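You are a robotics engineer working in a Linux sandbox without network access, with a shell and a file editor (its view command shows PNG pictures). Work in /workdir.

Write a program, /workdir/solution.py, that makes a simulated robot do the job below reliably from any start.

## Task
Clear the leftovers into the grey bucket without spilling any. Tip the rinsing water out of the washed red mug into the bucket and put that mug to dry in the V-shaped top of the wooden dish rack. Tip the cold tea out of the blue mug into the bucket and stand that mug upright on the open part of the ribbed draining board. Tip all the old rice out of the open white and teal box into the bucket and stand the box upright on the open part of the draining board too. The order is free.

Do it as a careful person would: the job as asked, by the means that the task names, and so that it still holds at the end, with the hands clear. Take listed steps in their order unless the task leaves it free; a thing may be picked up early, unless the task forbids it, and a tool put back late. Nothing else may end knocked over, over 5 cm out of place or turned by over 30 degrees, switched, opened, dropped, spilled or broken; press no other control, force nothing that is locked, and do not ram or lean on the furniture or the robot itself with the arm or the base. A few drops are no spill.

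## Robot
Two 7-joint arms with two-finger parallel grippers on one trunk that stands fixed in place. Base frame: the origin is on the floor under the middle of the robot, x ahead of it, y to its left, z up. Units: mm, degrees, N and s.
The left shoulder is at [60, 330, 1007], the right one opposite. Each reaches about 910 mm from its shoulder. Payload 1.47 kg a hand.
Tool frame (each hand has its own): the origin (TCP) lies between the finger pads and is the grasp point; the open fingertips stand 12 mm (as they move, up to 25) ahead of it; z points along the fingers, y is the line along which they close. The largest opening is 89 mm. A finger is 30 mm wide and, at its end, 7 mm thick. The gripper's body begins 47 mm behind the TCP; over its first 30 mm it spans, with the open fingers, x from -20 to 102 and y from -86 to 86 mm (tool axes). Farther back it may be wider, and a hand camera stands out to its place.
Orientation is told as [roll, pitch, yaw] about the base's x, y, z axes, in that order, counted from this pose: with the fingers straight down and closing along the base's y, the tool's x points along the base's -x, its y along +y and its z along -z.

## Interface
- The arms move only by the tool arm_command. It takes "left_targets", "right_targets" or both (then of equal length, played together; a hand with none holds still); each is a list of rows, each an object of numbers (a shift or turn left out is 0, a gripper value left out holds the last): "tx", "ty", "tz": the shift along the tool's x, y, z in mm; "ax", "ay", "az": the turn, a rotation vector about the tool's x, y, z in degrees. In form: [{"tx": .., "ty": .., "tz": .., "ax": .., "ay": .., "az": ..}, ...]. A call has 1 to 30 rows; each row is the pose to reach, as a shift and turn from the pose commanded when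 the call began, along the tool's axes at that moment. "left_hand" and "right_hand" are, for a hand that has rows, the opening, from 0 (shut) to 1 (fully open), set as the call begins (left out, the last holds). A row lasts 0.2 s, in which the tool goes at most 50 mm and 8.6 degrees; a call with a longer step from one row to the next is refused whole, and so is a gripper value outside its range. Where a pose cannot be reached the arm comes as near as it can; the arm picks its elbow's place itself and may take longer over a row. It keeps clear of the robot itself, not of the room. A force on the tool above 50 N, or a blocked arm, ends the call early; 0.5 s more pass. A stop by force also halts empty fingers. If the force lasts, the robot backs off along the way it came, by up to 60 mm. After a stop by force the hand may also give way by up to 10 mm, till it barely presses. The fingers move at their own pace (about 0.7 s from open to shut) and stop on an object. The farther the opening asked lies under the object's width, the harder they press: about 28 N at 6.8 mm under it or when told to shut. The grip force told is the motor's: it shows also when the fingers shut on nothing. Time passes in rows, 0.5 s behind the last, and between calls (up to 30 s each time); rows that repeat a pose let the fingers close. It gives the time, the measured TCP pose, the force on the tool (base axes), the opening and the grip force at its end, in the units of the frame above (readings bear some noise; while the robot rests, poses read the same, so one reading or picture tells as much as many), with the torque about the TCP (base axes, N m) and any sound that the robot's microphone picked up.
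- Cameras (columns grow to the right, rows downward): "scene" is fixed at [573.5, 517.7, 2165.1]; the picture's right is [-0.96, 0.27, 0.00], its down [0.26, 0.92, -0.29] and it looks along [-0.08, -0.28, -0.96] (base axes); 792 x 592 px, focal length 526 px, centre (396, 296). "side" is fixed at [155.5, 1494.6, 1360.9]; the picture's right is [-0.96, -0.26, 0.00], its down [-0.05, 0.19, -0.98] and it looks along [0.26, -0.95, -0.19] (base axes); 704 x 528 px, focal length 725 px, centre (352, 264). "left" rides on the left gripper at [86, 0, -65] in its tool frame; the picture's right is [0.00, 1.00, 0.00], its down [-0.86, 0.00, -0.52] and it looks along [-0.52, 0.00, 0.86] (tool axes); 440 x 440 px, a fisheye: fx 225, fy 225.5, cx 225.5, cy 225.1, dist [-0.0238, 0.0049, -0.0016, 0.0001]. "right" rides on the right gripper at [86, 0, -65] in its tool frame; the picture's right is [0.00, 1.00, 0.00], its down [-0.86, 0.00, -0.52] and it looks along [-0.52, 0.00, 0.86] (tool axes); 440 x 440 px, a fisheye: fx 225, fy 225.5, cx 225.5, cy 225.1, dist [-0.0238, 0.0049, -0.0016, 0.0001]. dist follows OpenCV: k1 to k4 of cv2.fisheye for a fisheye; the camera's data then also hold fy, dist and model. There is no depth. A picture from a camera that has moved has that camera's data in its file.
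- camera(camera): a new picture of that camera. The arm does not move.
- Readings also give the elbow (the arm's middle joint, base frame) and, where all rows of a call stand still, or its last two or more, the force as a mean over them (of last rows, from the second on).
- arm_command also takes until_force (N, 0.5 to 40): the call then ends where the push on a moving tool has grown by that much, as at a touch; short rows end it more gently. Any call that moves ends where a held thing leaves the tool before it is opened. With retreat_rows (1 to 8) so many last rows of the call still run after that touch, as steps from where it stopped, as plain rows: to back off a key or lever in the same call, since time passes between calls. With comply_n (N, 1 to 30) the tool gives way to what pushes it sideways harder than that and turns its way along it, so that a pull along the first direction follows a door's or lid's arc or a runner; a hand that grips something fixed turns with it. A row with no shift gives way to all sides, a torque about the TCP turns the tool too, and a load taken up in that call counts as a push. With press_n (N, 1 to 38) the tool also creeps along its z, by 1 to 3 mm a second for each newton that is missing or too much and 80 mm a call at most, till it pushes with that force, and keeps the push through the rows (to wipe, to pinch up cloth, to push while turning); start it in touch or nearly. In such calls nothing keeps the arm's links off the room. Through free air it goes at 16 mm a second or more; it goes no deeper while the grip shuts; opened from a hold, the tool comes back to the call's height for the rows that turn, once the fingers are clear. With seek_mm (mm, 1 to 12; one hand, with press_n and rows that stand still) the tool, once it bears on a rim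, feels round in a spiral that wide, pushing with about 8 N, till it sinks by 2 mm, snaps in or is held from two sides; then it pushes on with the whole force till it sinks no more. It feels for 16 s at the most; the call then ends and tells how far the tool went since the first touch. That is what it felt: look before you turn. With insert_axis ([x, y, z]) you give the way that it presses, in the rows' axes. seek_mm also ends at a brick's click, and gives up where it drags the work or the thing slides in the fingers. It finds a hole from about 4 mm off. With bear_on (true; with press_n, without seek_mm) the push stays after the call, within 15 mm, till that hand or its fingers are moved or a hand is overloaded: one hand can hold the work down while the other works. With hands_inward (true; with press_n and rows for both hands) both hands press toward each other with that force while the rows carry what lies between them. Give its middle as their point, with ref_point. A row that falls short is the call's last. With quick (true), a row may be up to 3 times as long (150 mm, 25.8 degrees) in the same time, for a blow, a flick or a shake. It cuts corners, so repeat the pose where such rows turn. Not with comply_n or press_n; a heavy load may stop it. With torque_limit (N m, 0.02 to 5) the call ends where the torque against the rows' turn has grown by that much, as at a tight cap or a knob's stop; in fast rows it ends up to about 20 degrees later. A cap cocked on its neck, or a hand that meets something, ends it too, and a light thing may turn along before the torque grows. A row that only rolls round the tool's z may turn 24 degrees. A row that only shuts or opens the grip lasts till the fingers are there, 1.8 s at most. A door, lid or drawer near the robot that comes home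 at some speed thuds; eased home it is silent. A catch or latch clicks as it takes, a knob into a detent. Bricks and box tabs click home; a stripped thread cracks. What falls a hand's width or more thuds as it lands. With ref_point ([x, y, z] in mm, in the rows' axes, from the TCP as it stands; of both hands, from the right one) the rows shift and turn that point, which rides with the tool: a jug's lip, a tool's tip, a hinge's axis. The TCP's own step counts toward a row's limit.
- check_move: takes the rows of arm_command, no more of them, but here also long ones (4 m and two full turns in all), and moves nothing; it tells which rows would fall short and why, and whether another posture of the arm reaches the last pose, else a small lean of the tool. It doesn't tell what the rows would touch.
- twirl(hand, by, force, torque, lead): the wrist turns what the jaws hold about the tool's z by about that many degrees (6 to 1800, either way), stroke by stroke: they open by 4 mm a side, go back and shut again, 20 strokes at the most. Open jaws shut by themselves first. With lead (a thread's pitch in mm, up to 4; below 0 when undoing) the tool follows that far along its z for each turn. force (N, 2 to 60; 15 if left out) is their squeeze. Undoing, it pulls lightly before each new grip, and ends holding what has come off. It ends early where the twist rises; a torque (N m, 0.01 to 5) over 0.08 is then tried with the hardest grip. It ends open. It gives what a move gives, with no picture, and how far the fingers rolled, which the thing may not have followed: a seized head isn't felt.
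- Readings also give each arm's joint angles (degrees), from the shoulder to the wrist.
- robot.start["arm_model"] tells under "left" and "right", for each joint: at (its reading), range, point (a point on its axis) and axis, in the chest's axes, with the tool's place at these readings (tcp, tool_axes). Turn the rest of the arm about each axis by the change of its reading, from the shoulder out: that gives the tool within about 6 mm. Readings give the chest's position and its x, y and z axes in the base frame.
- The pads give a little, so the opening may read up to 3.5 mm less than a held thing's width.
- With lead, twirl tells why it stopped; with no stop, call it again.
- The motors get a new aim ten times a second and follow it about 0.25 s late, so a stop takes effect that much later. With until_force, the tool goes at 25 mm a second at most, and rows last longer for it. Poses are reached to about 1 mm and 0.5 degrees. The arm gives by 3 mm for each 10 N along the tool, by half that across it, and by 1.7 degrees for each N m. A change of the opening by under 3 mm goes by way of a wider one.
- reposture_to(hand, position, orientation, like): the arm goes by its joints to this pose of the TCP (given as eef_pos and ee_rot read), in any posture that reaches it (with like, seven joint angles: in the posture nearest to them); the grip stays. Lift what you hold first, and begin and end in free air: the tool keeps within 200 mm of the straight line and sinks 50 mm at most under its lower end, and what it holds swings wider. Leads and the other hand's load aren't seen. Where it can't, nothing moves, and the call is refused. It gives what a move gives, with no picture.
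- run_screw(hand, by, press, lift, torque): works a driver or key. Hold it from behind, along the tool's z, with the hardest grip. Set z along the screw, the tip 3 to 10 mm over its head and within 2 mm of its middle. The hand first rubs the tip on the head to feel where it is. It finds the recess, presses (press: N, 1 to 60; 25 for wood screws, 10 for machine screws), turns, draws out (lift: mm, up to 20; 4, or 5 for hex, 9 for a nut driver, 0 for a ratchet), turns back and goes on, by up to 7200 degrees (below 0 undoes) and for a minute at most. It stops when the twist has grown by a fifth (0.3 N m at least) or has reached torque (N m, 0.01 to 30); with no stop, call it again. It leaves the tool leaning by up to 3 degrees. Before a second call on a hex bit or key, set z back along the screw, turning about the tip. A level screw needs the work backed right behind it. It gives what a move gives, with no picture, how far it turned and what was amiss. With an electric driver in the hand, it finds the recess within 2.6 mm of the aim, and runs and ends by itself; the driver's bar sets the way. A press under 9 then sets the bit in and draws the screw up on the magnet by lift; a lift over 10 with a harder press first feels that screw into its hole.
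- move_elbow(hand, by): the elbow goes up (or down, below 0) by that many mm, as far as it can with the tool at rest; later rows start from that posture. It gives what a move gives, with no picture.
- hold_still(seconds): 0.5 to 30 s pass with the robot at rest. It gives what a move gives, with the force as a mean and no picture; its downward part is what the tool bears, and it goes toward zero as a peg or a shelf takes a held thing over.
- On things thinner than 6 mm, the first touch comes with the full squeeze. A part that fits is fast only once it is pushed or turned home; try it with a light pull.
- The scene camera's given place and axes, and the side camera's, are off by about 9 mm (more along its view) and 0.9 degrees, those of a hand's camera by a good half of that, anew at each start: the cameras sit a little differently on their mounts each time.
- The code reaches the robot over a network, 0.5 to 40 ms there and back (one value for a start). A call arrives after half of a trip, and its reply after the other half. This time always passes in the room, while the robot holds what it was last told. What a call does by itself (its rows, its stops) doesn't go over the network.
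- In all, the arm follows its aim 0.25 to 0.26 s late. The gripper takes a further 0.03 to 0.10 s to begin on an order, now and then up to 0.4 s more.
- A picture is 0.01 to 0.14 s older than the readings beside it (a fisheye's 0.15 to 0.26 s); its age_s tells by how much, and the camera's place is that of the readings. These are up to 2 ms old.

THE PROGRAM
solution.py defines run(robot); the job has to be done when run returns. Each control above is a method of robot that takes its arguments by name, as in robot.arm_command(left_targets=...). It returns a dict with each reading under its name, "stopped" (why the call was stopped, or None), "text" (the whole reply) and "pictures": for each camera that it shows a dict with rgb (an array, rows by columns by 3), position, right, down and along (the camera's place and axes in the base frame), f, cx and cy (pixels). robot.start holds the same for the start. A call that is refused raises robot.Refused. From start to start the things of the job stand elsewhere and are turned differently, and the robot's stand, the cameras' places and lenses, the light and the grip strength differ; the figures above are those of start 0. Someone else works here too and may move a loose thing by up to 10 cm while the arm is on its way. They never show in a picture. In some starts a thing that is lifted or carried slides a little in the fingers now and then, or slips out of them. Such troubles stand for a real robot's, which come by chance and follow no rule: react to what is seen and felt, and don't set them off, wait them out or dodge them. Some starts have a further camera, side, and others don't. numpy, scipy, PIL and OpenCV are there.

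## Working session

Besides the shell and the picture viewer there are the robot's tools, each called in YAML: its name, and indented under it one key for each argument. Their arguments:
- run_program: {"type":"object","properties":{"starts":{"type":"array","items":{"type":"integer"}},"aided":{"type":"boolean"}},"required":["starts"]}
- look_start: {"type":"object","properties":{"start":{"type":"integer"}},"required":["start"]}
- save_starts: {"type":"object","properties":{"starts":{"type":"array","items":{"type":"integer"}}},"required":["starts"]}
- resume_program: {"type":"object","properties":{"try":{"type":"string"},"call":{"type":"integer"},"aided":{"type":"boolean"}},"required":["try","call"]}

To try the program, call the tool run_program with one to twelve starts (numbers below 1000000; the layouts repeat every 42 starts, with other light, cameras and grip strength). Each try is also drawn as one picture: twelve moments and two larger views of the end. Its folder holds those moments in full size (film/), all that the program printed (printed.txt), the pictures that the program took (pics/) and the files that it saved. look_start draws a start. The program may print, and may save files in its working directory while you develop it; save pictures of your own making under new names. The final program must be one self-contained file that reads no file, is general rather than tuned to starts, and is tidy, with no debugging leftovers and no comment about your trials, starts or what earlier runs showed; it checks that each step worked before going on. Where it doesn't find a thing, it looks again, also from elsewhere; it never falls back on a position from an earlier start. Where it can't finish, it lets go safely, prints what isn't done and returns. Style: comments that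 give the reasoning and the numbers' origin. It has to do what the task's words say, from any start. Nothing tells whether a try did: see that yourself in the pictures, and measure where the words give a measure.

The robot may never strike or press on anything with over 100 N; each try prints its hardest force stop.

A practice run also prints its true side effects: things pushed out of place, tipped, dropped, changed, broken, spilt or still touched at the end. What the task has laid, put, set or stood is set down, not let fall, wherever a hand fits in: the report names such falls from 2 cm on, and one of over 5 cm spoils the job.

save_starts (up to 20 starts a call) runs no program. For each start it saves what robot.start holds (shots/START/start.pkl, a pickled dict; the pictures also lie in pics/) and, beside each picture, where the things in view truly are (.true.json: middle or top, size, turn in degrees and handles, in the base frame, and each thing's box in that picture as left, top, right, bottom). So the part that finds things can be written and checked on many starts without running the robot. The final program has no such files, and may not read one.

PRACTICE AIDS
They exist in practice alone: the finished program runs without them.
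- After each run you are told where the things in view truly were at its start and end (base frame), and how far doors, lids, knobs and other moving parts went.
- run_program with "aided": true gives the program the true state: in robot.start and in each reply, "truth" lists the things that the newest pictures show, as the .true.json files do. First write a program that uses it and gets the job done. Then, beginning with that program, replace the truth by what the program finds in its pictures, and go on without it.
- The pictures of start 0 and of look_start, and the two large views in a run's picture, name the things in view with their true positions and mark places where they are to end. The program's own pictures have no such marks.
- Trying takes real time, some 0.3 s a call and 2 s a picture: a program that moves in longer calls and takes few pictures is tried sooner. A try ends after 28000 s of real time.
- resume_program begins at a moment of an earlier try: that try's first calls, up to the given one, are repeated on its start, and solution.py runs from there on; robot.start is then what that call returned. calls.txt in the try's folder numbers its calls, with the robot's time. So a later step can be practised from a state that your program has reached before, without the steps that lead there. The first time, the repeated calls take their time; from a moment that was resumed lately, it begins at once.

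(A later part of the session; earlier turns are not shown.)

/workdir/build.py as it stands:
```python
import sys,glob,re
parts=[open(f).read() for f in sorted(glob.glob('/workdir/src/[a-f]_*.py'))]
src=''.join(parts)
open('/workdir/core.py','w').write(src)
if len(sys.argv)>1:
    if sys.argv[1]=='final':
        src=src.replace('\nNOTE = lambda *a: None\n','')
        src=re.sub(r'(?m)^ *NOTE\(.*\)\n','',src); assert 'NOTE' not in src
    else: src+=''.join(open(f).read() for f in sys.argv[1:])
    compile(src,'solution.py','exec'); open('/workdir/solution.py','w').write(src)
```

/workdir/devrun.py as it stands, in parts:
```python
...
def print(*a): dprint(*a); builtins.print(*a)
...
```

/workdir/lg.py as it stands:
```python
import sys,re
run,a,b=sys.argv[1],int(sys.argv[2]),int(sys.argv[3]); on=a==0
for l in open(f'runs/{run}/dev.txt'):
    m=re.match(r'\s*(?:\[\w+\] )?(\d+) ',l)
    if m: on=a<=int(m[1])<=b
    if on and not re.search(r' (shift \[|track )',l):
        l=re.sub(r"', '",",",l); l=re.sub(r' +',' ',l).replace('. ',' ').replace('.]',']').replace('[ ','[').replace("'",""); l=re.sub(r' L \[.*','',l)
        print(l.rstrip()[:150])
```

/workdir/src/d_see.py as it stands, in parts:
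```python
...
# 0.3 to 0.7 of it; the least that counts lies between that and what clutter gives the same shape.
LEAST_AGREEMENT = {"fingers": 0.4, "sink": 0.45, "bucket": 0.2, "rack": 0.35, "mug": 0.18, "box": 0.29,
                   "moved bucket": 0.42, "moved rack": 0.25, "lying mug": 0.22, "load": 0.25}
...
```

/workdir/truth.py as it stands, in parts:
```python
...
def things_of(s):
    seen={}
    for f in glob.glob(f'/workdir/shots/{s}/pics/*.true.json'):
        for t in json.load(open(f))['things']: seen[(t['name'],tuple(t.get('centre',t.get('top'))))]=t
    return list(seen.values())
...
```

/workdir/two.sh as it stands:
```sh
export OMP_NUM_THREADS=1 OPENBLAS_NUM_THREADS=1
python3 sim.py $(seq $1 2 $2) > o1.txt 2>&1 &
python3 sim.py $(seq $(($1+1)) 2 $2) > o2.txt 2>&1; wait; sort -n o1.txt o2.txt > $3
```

View /workdir/v/a.png

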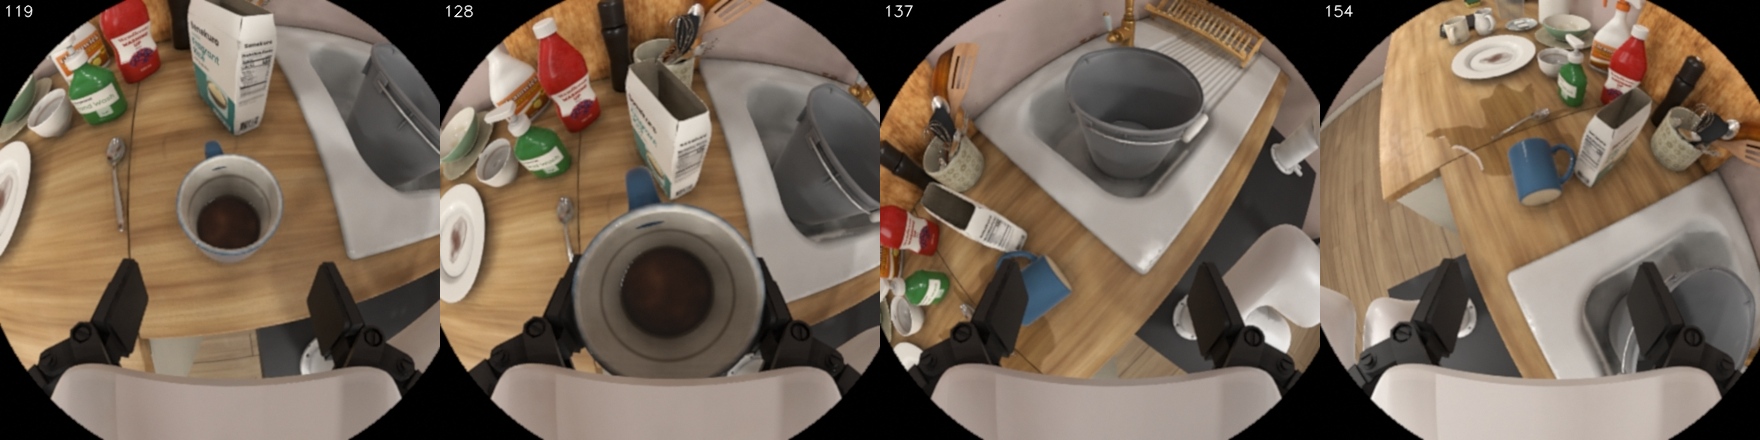

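View /workdir/runs/027_start163/film.png

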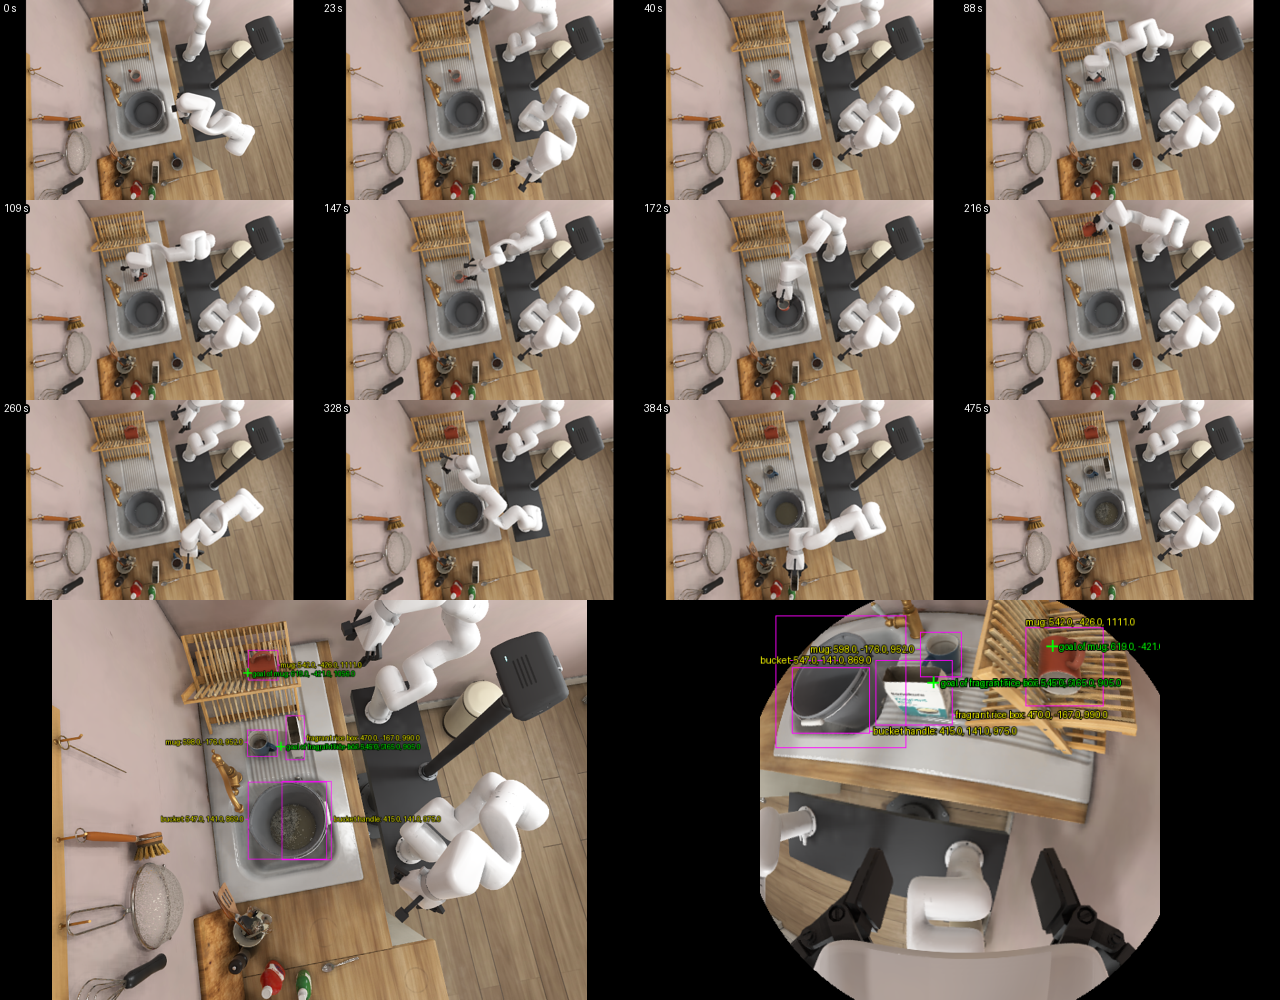

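```bash
cd /workdir && cat chk.py; for r in 158 163 200 205 161; do python3 lg.py 027_start$r 0 125 | grep -E "rack|red|down|lying|arc|track" | grep -v "stage" | head -14; echo; done | cut -c1-130; SIDES=right timeout 540 bash two.sh 500 531 new.txt; cat o1.txt o2.txt | sort -n
```

```text
# chk.py RUNPREFIX : independent check of runs: sheet of in-hand pictures after pouring + the end; scores; truth if aided
from dev import *
import sys,re
rows=[]
for path in sorted(sum([glob.glob(f'runs/{a}*') for a in sys.argv[1:]],[]),key=lambda r:(r[:8],int(r.split('start')[1]))):
    run=path[5:]; log=pickle.load(open(f'{path}/log.pkl','rb')); L=open(f'{path}/dev.txt').read().split('\n'); out=run[1:]; ims={}; name=None
    for l in L:
        m=re.match(r'(\d+) t\d+ plan (\w+)',l)
        if m: name=m[2]
        m=re.match(r'(\d+) t\d+ stage (to_rack|to_board)',l)
        if m:
            o=log[int(m[1])+2][2].get('pictures',{})
            for p in o.values(): ims[name]=np.asarray(p['rgb'])[110:370,125:325,::-1]
    end=cv2.imread(sorted(glob.glob(f'{path}/film/*.png'))[-1]); p=log[0][2]['pictures']['scene']; K=[float(x) for x in re.search(r'sink \(([^)]*)',''.join(L))[1].split(',')]
    d=(np.array([K[0]+280,K[1]-600,980])-p['position'])@cam_axes(p); u=(d[:2]/d[2]*p['f']+(p['cx'],p['cy']))*400/592+(52,0); k=p['f']/d[2]*400/592
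    e=cv2.resize(cv2.getRectSubPix(end,(int(760*k),int(1100*k)),tuple(map(float,u))),(180,260),interpolation=cv2.INTER_CUBIC)
    gam=lambda x:(255*(x/255.)**.6).astype(np.uint8)
    rows.append(label(cv2.resize(np.hstack([gam(ims.get(n,np.zeros((260,200,3)))) for n in('red','blue','rice')]+[e]),None,fx=.8,fy=.8,interpolation=cv2.INTER_AREA),run))
    f=lambda pat:min([float(x) for l in L for x in re.findall(pat,l)] or [0])
    out+=' min: mug %.2f box %.2f hold %.2f lie %.2f'%(f(r'find \w+ mug \S+ (\S+)'),f(r'find rice box \S+ (\S+)'),f(r' hold \[.*\] (\S+)'),f(r'lying \[.*\] (\S+)'))
    out+=' plans %d offs %d'%(sum(' plan ' in l for l in L),sum(' off ' in l for l in L))
    T={}
    for t,a,o in log:
        for x in o.get('truth',[]):
            n=x['name']
            if n=='mug' and 'centre' in x: n='red' if x['centre'][2]>1080 and x['tilt']>70 and x['centre'][1]<-300 else 'blue' if x['centre'][2]<960 and x['centre'][1]<50 and 'red' in T else None
            if n and (n!='dish rack' or 'top' in x): T[n]=x
    if 'red' in T and 'blue' in T:
        st,room=load(start_of(run)%42); r=room.rack.inward(np.array(T['red']['centre'])); out+=f" red {r.round().astype(int)} t{T['red']['tilt']}"
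        for n,t in(('blue',room.things[2]),('fragrant rice box',room.things[1])):
            x=T[n]; c=np.array(x['centre'])-(19*level(x['yaw']) if n=='blue' else 0); foot=room.sink.inward(Place(c[0],c[1],x['yaw']).outward(t.points[t.points[:,2]==0]))
            out+=f" {n[-4:]} in{(BOARD_HALF-np.abs(foot[:,:2]-BOARD_MIDDLE)).min():.0f} t{x['tilt']}"
    print(out)
    for l in L:
        if '[sound]' in l or '[stopped]' in l or 'Traceback' in l or 'REFUSED' in l: print('   ',l[:120])
sheet(rows,2)
42 t41 rack (677.9,-381.1,182.6) 0.52
42 t41 find red mug (591.1,-99.0,0.0) 0.44 4.35 1.51
42 t41 plan red mug [0 0 0 73 0] 0.23 [take,unseat,hoist,shift,stand]
52 t80 find red mug (589.4,-97.7,-1.5) 0.34 1.13 0.76
67 t117 down [-0.4 -0.1 1.4] 88.6 77.2
72 t124 find red mug (559.9,-75.3,165.0) 0.33 1.23 0.76
72 t124 plan red mug [46 0 7 76 190] 0.41 [take,unseat,lift,to_bucket,tip,to_rack,lay]
80 t150 find red mug (559.9,-76.2,165.0) 0.25 0.97 0.87
106 t219 down [0.8 0.5 3.1] 88.6 79.1
 [moved] 110 red [634 -385 1118] 90.0 89 -> [634 -382 1112] 81.0 87
114 t230 lying [-48.6 6 191.8 6.3] 0.37

42 t41 rack (622.3,-422.7,179.8) 0.55
42 t41 find red mug (572.4,-136.9,-51.0) 0.42 5.63 3.11
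42 t41 plan red mug [0 0 0 73 180] 0.20 [take,unseat,hoist,shift,stand]
51 t81 find red mug (570.3,-138.3,-49.5) 0.36 0.60 0.10
66 t117 down [-0.8 1.2 0.8] 88.7 77.6
71 t124 find red mug (548.5,-127.5,165.0) 0.39 0.58 0.11
71 t124 plan red mug [46 0 7 76 170] 0.37 [take,unseat,lift,to_bucket,tip,to_rack,lay]
82 t148 find red mug (549.9,-127.5,165.0) 0.32 1.00 0.89
109 t221 down [-0.8 1.1 3.3] 88.7 79.0
 [moved] 113 red [547 -431 1119] -89.0 90 -> [546 -425 1111] -82.0 89
 [moved] 114 red [546 -425 1111] -82.0 89 -> [542 -426 1111] -84.0 89
117 t232 lying [-82.4 5.7 189.2 1.2] 0.41

42 t42 rack (678.3,-379.9,182.8) 0.53
42 t42 find red mug (591.6,-96.3,0.0) 0.48 5.05 1.89
42 t42 plan red mug [0 0 0 73 0] 0.21 [take,unseat,hoist,shift,stand]
52 t82 find red mug (589.3,-97.6,-1.5) 0.38 1.10 0.82
67 t119 down [-0.4 -0.9 0.9] 88.9 77.2
72 t127 find red mug (560.7,-71.3,165.0) 0.38 1.13 0.82
72 t127 plan red mug [46 0 7 76 190] 0.40 [take,unseat,lift,to_bucket,tip,to_rack,lay]
79 t147 find red mug (562.8,-71.3,165.0) 0.34 1.04 0.86
105 t217 down [0.8 -0.1 1.9] 88.9 79.1
 [moved] 109 red [633 -385 1118] 91.0 90 -> [633 -381 1112] 84.0 88
113 t229 lying [-49.9 1.5 192.1 1.2] 0.39

42 t42 rack (623.5,-423.2,179.5) 0.53
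42 t42 find red mug (575.1,-136.7,-49.5) 0.42 5.65 3.16
42 t42 plan red mug [0 0 0 73 180] 0.18 [take,unseat,hoist,shift,stand]
50 t81 find red mug (570.2,-137.9,-54.0) 0.36 0.63 0.14
65 t117 down [0.1 -0.1 0.7] 88.6 77.3
70 t125 find red mug (551.2,-123.7,63.0) 0.37 0.48 0.00
70 t125 plan red mug [46 0 7 76 180] 0.39 [take,unseat,lift,to_bucket,tip,to_rack,lay]
81 t149 find red mug (552.9,-123.7,-180.0) 0.32 0.97 0.89
108 t222 down [-0.6 0.1 4.3] 88.6 78.0
 [moved] 112 red [549 -426 1122] 89.0 90 -> [549 -424 1112] 61.0 87
116 t233 lying [-79.4 3.7 192.2 4.4] 0.40

41 t41 rack (574.2,-509.5,-1.1) 0.50
41 t41 find red mug (581.7,-254.0,-115.5) 0.46 5.54 2.46
41 t41 plan red mug [0 0 0 73 160] 0.03 [take,unseat,hoist,shift,stand]
47 t78 find red mug (579.9,-257.1,-118.5) 0.37 0.57 0.14
62 t111 down [-0.2 -0.1 -2.3] 88.8 78.3
67 t119 find red mug (497.1,-172.8,-150.0) 0.35 0.45 0.11
67 t119 plan red mug [46 0 7 76 180] 0.42 [take,unseat,lift,to_bucket,tip,to_rack,lay]
72 t133 find red mug (498.5,-171.6,-148.5) 0.32 0.95 0.88
99 t206 down [-0.6 0 3.5] 88.8 77.7
 [moved] 103 red [499 -500 1120] 100.0 90 -> [500 -506 1112] -56.0 88
107 t217 lying [-78.1 -2.2 191.7 0.1] 0.39

500 K[305. 361.] rack    9 | re-red 0.05 | red 0.39  50s
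501 K[307. 353.] rack  190 | red 0.32  9s
502 K[351. 408.] rack   13 | re-red -1.22p d22 | red 0.39  35s
503 K[357. 459.] rack  176 | red 0.33  6s
504 K[301. 362.] rack  193 | red 0.05  6s
505 K[249. 356.] rack  175 | red -0.03  4s
506 K[300. 407.] rack   -8 | re-red -0.63 d6 | red 0.36  25s
507 K[302. 457.] rack  -10 | red -0.35  3s
508 K[251. 361.] rack   13 | red 0.40  7s
509 K[307. 411.] rack  171 | red 0.38  9s
510 K[254. 356.] rack   11 | red 0.41  8s
511 K[258. 416.] rack  165 | re-red 0.12 | red 0.39  38s
512 K[249. 408.] rack   -0 | re-red -0.11 d22 | red 0.37  23s
513 K[296. 407.] rack    0 | red 0.25  5s
514 K[252. 409.] rack  -10 | red 0.21  5s
515 K[355. 455.] rack  175 | red -0.31  3s
516 K[250. 458.] rack    7 | re-red -0.25 | red 0.38  30s
517 K[254. 461.] rack   -9 | re-red -0.66p d18 | red 0.40  28s
518 K[302. 403.] rack  180 | re-red -0.63 | red 0.42  31s
519 K[301. 359.] rack  181 | red 0.39  7s
520 K[252. 357.] rack   -6 | red -0.33  3s
521 K[304. 413.] rack  -13 | red -0.01  5s
522 K[351. 354.] rack  -11 | re-red -1.09p d38 | red 0.41  41s
523 K[298. 415.] rack  189 | red 0.33  5s
524 K[300. 405.] rack    6 | red 0.30  5s
525 K[253. 415.] rack    4 | re-red -0.40 | red 0.40  34s
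526 K[250. 406.] rack  187 | re-red -0.14 | red 0.09  29s
527 K[258. 460.] rack  190 | re-red -0.88 | red 0.39  32s
528 K[299. 409.] rack   -2 | red 0.04 d28  4s
529 K[351. 368.] rack    4 | red 0.05  5s
530 K[353. 361.] rack  172 | re-red -0.67p | red 0.35  39s
531 K[305. 363.] rack  191 | re-red 0.02 | red 0.39  37s
```

```bash
cd /workdir && python3 - <<'E'
from truth import *
for s in (32,10):
    for t in things_of(s):
        if 'top' in t and t['name'] in('dish rack','draining board'): print({k:v for k,v in t.items() if k!='box'})
E
python3 chk.py 027
```

```text
{'name': 'dish rack', 'top': [674.0, -379.0, 1056.0], 'size': [200.0, 340.0], 'yaw': 94.0}
{'name': 'dish rack', 'top': [621.0, -461.0, 1056.0], 'size': [200.0, 340.0], 'yaw': -90.0}
{'name': 'draining board', 'top': [545.0, -165.0, 905.0], 'size': [200.0, 250.0], 'yaw': -90.0}
27_start130 min: mug 0.27 box 0.40 hold 0.37 lie 0.41 plans 4 offs 0 red [-13   3 208] t89 blue in19 t1  box in22 t1
27_start131 min: mug 0.26 box 0.34 hold 0.37 lie 0.37 plans 4 offs 0 red [-50  11 206] t90 blue in21 t1  box in12 t1
27_start136 min: mug 0.27 box 0.41 hold 0.34 lie 0.42 plans 4 offs 0 red [-81  -2 206] t89 blue in17 t1  box in26 t1
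27_start158 min: mug 0.25 box 0.41 hold 0.38 lie 0.37 plans 4 offs 0 red [ 40   1 208] t87 blue in13 t1  box in19 t1
27_start161 min: mug 0.29 box 0.37 hold 0.35 lie 0.39 plans 4 offs 0 red [-71   3 208] t88 blue in21 t1  box in24 t1
27_start162 min: mug 0.23 box 0.36 hold 0.37 lie 0.38 plans 4 offs 0 red [-71  16 209] t85 blue in18 t1  box in8 t1
      [stopped] 102 arm_command stopped in row 6 (left hand): the held thing left the tool; the commanded pose is now the me
27_start163 min: mug 0.29 box 0.38 hold 0.37 lie 0.41 plans 4 offs 0 red [ 77   6 207] t89 blue in18 t1  box in26 t1
27_start200 min: mug 0.27 box 0.38 hold 0.37 lie 0.39 plans 4 offs 0 red [ 41   0 208] t88 blue in26 t1  box in10 t1
27_start203 min: mug 0.07 box 0.38 hold 0.37 lie 0.37 plans 4 offs 0
      [stopped] 129 arm_command stopped in row 13 (left hand): the held thing left the tool; the commanded pose is now the m
      [sound] 129 heard: thud
27_start205 min: mug 0.26 box 0.39 hold 0.36 lie 0.40 plans 4 offs 0 red [ 70   4 208] t87 blue in16 t1  box in28 t1
```

View /workdir/v/a.png

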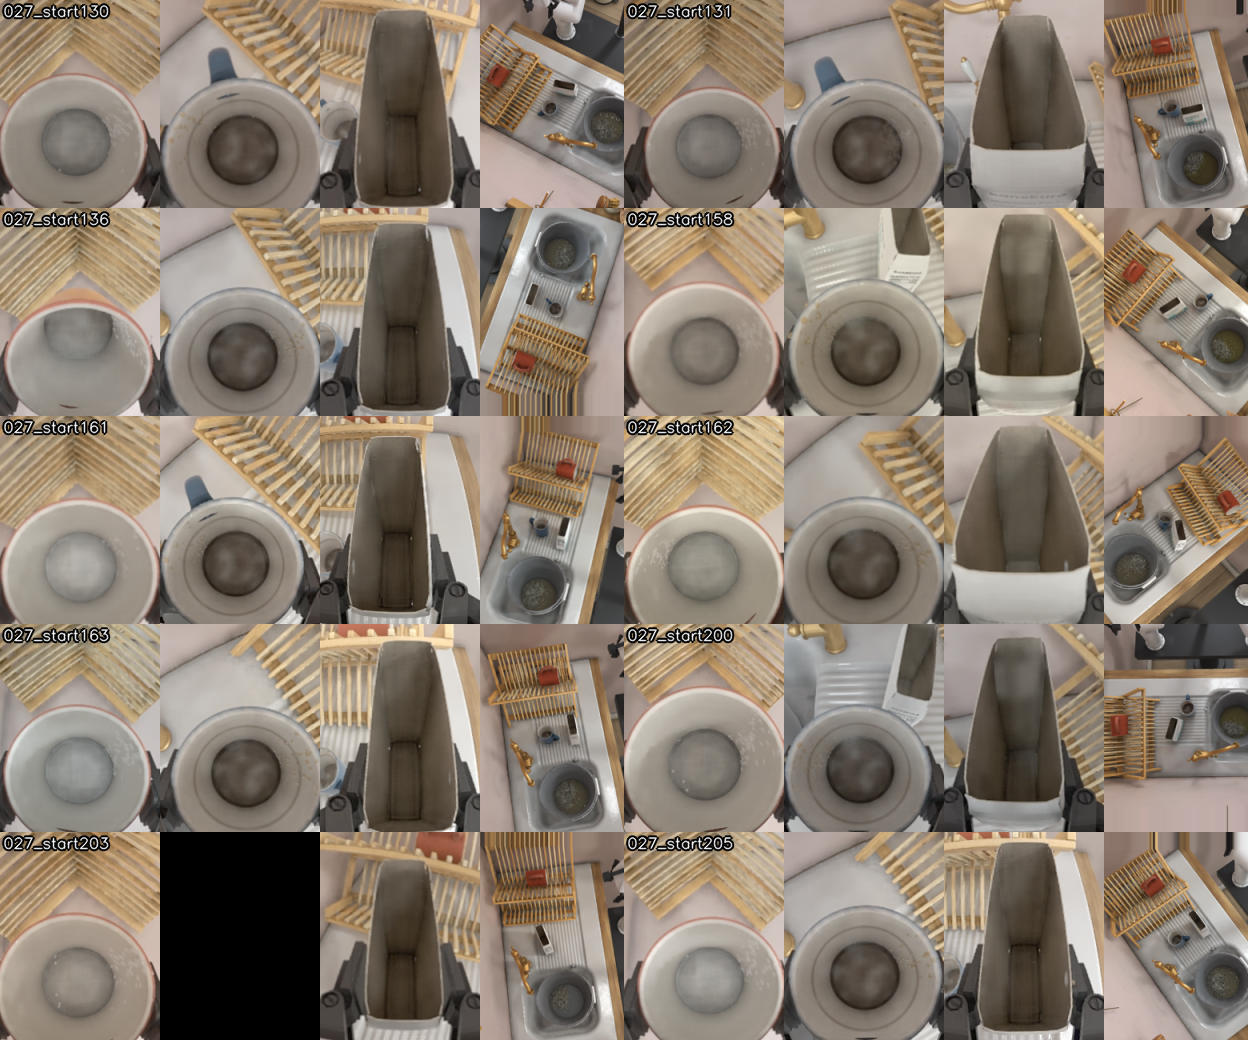

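```bash
cd /workdir && grep -c "not where it was" runs/0{18,19,20,22,23,24,27}*/printed.txt | grep -v ":0"; sed -i 's/"bucket": 0.2, "rack": 0.35,/"bucket": 0.2, "rack": 0.32,/' src/d_see.py && python3 build.py final && python3 -m pyflakes solution.py 2>&1 | head; awk 'length>110' solution.py; wc -l solution.py; grep -nEi "start [0-9]|layout|trial|run [0-9]|debug|todo|open\(|pickle|truth" solution.py; diff final_v1.py solution.py; cp -r src src_v5; cp solution.py final_v2.py
```

```text
runs/022_start840017/printed.txt:6
python3.13: No module named pyflakes
1891 solution.py
1074:            trials = peaks[:, None] + scale * around
1075:            scores = rate_poses(shape, views, *pose_of(np.vstack(trials)), slack * steps[:2].max())
1078:            peaks, scores = trials[each, pick], scores[each, pick]
25c25
< SEAT = (6.0, 191.0)       # a mug's axis in the V: toward the lower wing, and over the worktop
---
> SEAT_HEIGHT = 191.0       # of a mug's axis over the worktop, when it lies in the rack's V
30c30
< BASIN_MIDDLE, RACK_MIDDLE = (265.0, -265.0, 0.0), (310.0, -850.0, 0.0)
---
> BASIN_MIDDLE, RACK_MIDDLE = (265.0, -265.0, 0.0), (260.0, -850.0, 0.0)
226a227,232
>     @property
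>     def trough(self):
>         """The line over which a mug settles in the V, 6 mm toward the lower and flatter wing.
>         It heads away from the robot, whichever way round the rack stands."""
>         return Place(*self.rack.outward(6 * Y)[:2], wrap(2 * self.rack.yaw) / 2)
> 
233,234c239,240
<         """Seen along its V the rack is five boards, 24 mm thick: the near wing and its leg, the
<         far wing and its leg, and the cup shelf. Their front ends differ a little."""
---
>         """Seen along its V the rack is five boards, 24 mm thick: the low wing and its leg, the
>         high wing and its leg, and the cup shelf. Their half lengths differ a little."""
236,240c242,249
<         boards = (((0, 124), (132, 235), -188), ((0, 135), (-130, 5), -188), ((0, 124), (-138, 277), -204),
<                   ((0, 135), (128, 5), -204), ((95, 35), (178, 77), -182))
<         return np.min([corner_distance(rod_distance(p[..., 1:], a, b) - 12,
<                                        np.maximum(front - p[..., 0], p[..., 0] - 208))
<                        for a, b, front in boards], 0)
---
>         boards = (((0, 124), (132, 235), 188), ((0, 135), (-130, 5), 188), ((0, 124), (-138, 277), 204),
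>                   ((0, 135), (128, 5), 204), ((95, 35), (178, 77), 182))
>         return np.min([corner_distance(rod_distance(p[..., 1:], a, b) - 12, np.abs(p[..., 0]) - half)
>                        for a, b, half in boards], 0)
> 
>     def overhang_distance(self, points):
>         """To the rack's outline from above. Inside it nothing can go straight up or down."""
>         return block_distance(self.rack.inward(points)[..., :2], (-204, -150), (204, 190))
625,626c634,641
<         """From the standoff along the fingers to the thing."""
<         return self.advance(ways, backed_off(ways.pose, -STANDOFF), skip=(thing.name,)).best(2 * BEAM, each=4)
---
>         """From the standoff along the fingers to the thing. A handle may reach under the rack's
>         shelf, so the thing is then drawn 25 mm clear of that, rising by 2 mm or so as it goes."""
>         ways = self.advance(ways, backed_off(ways.pose, -STANDOFF), skip=(thing.name,)).best(2 * BEAM, each=4)
>         pose = ways.pose
>         body = in_hand(thing.points, ways.hold) @ tool_axes(pose).transpose(0, 2, 1) + pose[:, None, :3]
>         lacking = np.maximum(25 - self.room.overhang_distance(body).min(1, keepdims=True), 0)
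>         pose[:, :3] += lacking * (level(self.room.trough.yaw + 90) + 0.08 * Z)
>         return self.advance(ways, pose, thing, low=True)
690c705,706
<         gap = self.room.distance(self.room.sink.outward(body), (thing.name,)).min(1)
---
>         body = self.room.sink.outward(body)
>         gap = np.minimum(self.room.distance(body, (thing.name,)), self.room.overhang_distance(body)).min(1)
730c746
<         rack = self.room.rack
---
>         trough = self.room.trough
733,735c749,751
<         seat = np.column_stack([along - (height - MUG_HEIGHT / 2), SEAT[0] * ones,
<                                 SEAT[1] + np.maximum(short, 7)])
<         ways.down = np.column_stack([rack.outward(seat), now[:, 3] + wrap(rack.yaw - now[:, 3]),
---
>         seat = np.column_stack([along - (height - MUG_HEIGHT / 2), 0 * ones,
>                                 SEAT_HEIGHT + np.maximum(short, 7)])
>         ways.down = np.column_stack([trough.outward(seat), now[:, 3] + wrap(trough.yaw - now[:, 3]),
738a755
>         # That edge is 42 mm higher when the rack is turned end for end.
740c757
<         ways.over[:, 2] = ways.down[:, 2] + 150
---
>         ways.over[:, 2] = ways.down[:, 2] + 150 + 42 * (cosd(self.room.rack.yaw) < 0)
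743c760
<         up[:, :2] += (ways.down[:, :2] - now[:, :2]) * 0.3 - level(rack.yaw)[:2] * front[:, None]
---
>         up[:, :2] += (ways.down[:, :2] - now[:, :2]) * 0.3 - level(trough.yaw)[:2] * front[:, None]
872c889
< LEAST_AGREEMENT = {"fingers": 0.4, "sink": 0.45, "bucket": 0.2, "rack": 0.35, "mug": 0.18, "box": 0.29,
---
> LEAST_AGREEMENT = {"fingers": 0.4, "sink": 0.45, "bucket": 0.2, "rack": 0.32, "mug": 0.18, "box": 0.29,
1160c1177,1178
<     """The outer edges of the rails, the frames at both ends, and free space round them."""
---
>     """The outer edges of the rails and of the frames at both ends, and free space round them.
>     Which rail stands out against the background depends on the side it is seen from."""
1162c1180,1183
<         return strokes([((-175, y, z), (195, y, z)) for y, z in places], 14)
---
>         return strokes([((-185, y, z), (185, y, z)) for y, z in places], 14)
> 
>     def frames(x, foot=(-30, 183), top=(-120, 280)):
>         return strokes([((end, *foot), (end, *top)) for end in (-x, x)], 10)
1164,1173c1185,1195
<     def frames(x):
<         return strokes([((x, -30, 168), (x, -125, 270))], 10)
<     front = strokes([((-197, 110, 25), (-197, -120, 262)), ((-182, 25, 150), (-182, 130, 238))], 14)[0]
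<     return [Probes(*rails((190, 79), (141, 238)), weight=3), Probes(*rails((-130, 274))),
<             Probes(*frames(-203), weight=0.5), Probes(*frames(-191), weight=0.5),
<             Probes(*frames(207), weight=0.3),
<             Probes(rails((180, 75), (132, 234), (-120, 262))[0], colour="wood"),
<             Probes(front, colour="wood", weight=0.5),
<             Probes(rails((204, 79), (-145, 290))[0], colour="wood", sign=-1),
<             Probes(np.vstack([frames(-222)[0], frames(232)[0]]), colour="wood", sign=-1, weight=0.5)]
---
>     def free(y, z, side):
>         return Probes(rails((y, z))[0], colour="wood", sign=-1, normals=side, weight=0.5)
>     shelf_side = np.array([0, cosd(17), sind(17)])     # from elsewhere the low wing hides the shelf
>     ends = np.vstack([frames(197, (110, 25), (-120, 270))[0], frames(182, (25, 160), (125, 245))[0]])
>     return [Probes(*rails((189, 81)), normals=shelf_side, weight=1.5),
>             Probes(*rails((141, 240), (-138, 269)), weight=3),
>             Probes(*frames(204)), Probes(*frames(191), weight=0.3),
>             Probes(rails((180, 75), (132, 234), (-126, 260))[0], colour="wood"),
>             Probes(ends, colour="wood", weight=0.5),
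>             free(204, 79, shelf_side), free(158, 238, -shelf_side), free(-152, 280, Y), free(-150, 5, -Y),
>             Probes(frames(220)[0], colour="wood", sign=-1, weight=0.5)]
1249c1271,1273
<     (place, *_), (score, *_) = search(rack_shape(), views, middle, half, 10, np.arange(-30, 31, 3), 3)
---
>     """It stands across the board, either way round."""
>     yaws = np.r_[-30:31:3, 150:211:3]
>     (place, *_), (score, *_) = search(rack_shape(), views, middle, half, 10, yaws, 3)
1276c1300
< def lies_in_rack(thing, views, rack):
---
> def lies_in_rack(thing, views, trough):
1279,1280c1303,1304
<         axes = turn(Z, rack.yaw + seats[:, 3]) @ turn(Y, -90.0)
<         return axes, rack.outward(seats[:, :3]) - axes[..., 2] * MUG_HEIGHT / 2
---
>         axes = turn(Z, trough.yaw + seats[:, 3]) @ turn(Y, -90.0)
>         return axes, trough.outward(seats[:, :3]) - axes[..., 2] * MUG_HEIGHT / 2
1282c1306
<     grid = mesh(np.arange(-170, 171, 6), SEAT[0] + around, SEAT[1] + around, [0])
---
>     grid = mesh(np.arange(-170, 171, 6), around, SEAT_HEIGHT + around, [0])
1284c1308
<     return scores[0] > LEAST_AGREEMENT["lying mug"] and np.hypot(*(seats[0, 1:3] - SEAT)) < 20
---
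>     return scores[0] > LEAST_AGREEMENT["lying mug"] and np.hypot(seats[0, 1], seats[0, 2] - SEAT_HEIGHT) < 20
1467c1491
<         "right": np.array([10, -55, 0, 119, 0, 101, 0.0])}
---
>         "right": np.array([10, -60, 0, 112, 0, 101, 0.0])}
1470,1471c1494,1496
<           ("right", REST["right"]), ("left", (25, -41, 0, 110, 0, 84, 0)),
<           ("left", (-10, -28, 0, 102, 0, 74, 0)), ("left", REST["left"])]
---
>           ("right", (-15, -45, 0, 108, 0, 64, 0)), ("right", REST["right"]),
>           ("left", (25, -41, 0, 110, 0, 84, 0)), ("left", (-10, -28, 0, 102, 0, 74, 0)),
>           ("left", REST["left"])]
1622c1647
<         standoff, grasp = plan.stages.pop("take")
---
>         standoff, grasp, drawn = plan.stages.pop("take")
1630a1656,1659
>         hand.follow([drawn], speed=40)
>         # From now on this is the place to put it back to.
>         hand.trail = [drawn]
>         thing.place = Place(*(thing.place.point + (drawn - grasp)[:3])[:2], thing.place.yaw)
1801,1802c1830,1831
<             seat = room.rack.outward([-60, *SEAT])
<             lying = self.seek(hand, seat, lambda views: lies_in_rack(thing, views, room.rack))
---
>             seat = room.trough.outward([-60, 0, SEAT_HEIGHT])
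>             lying = self.seek(hand, seat, lambda views: lies_in_rack(thing, views, room.trough))
```

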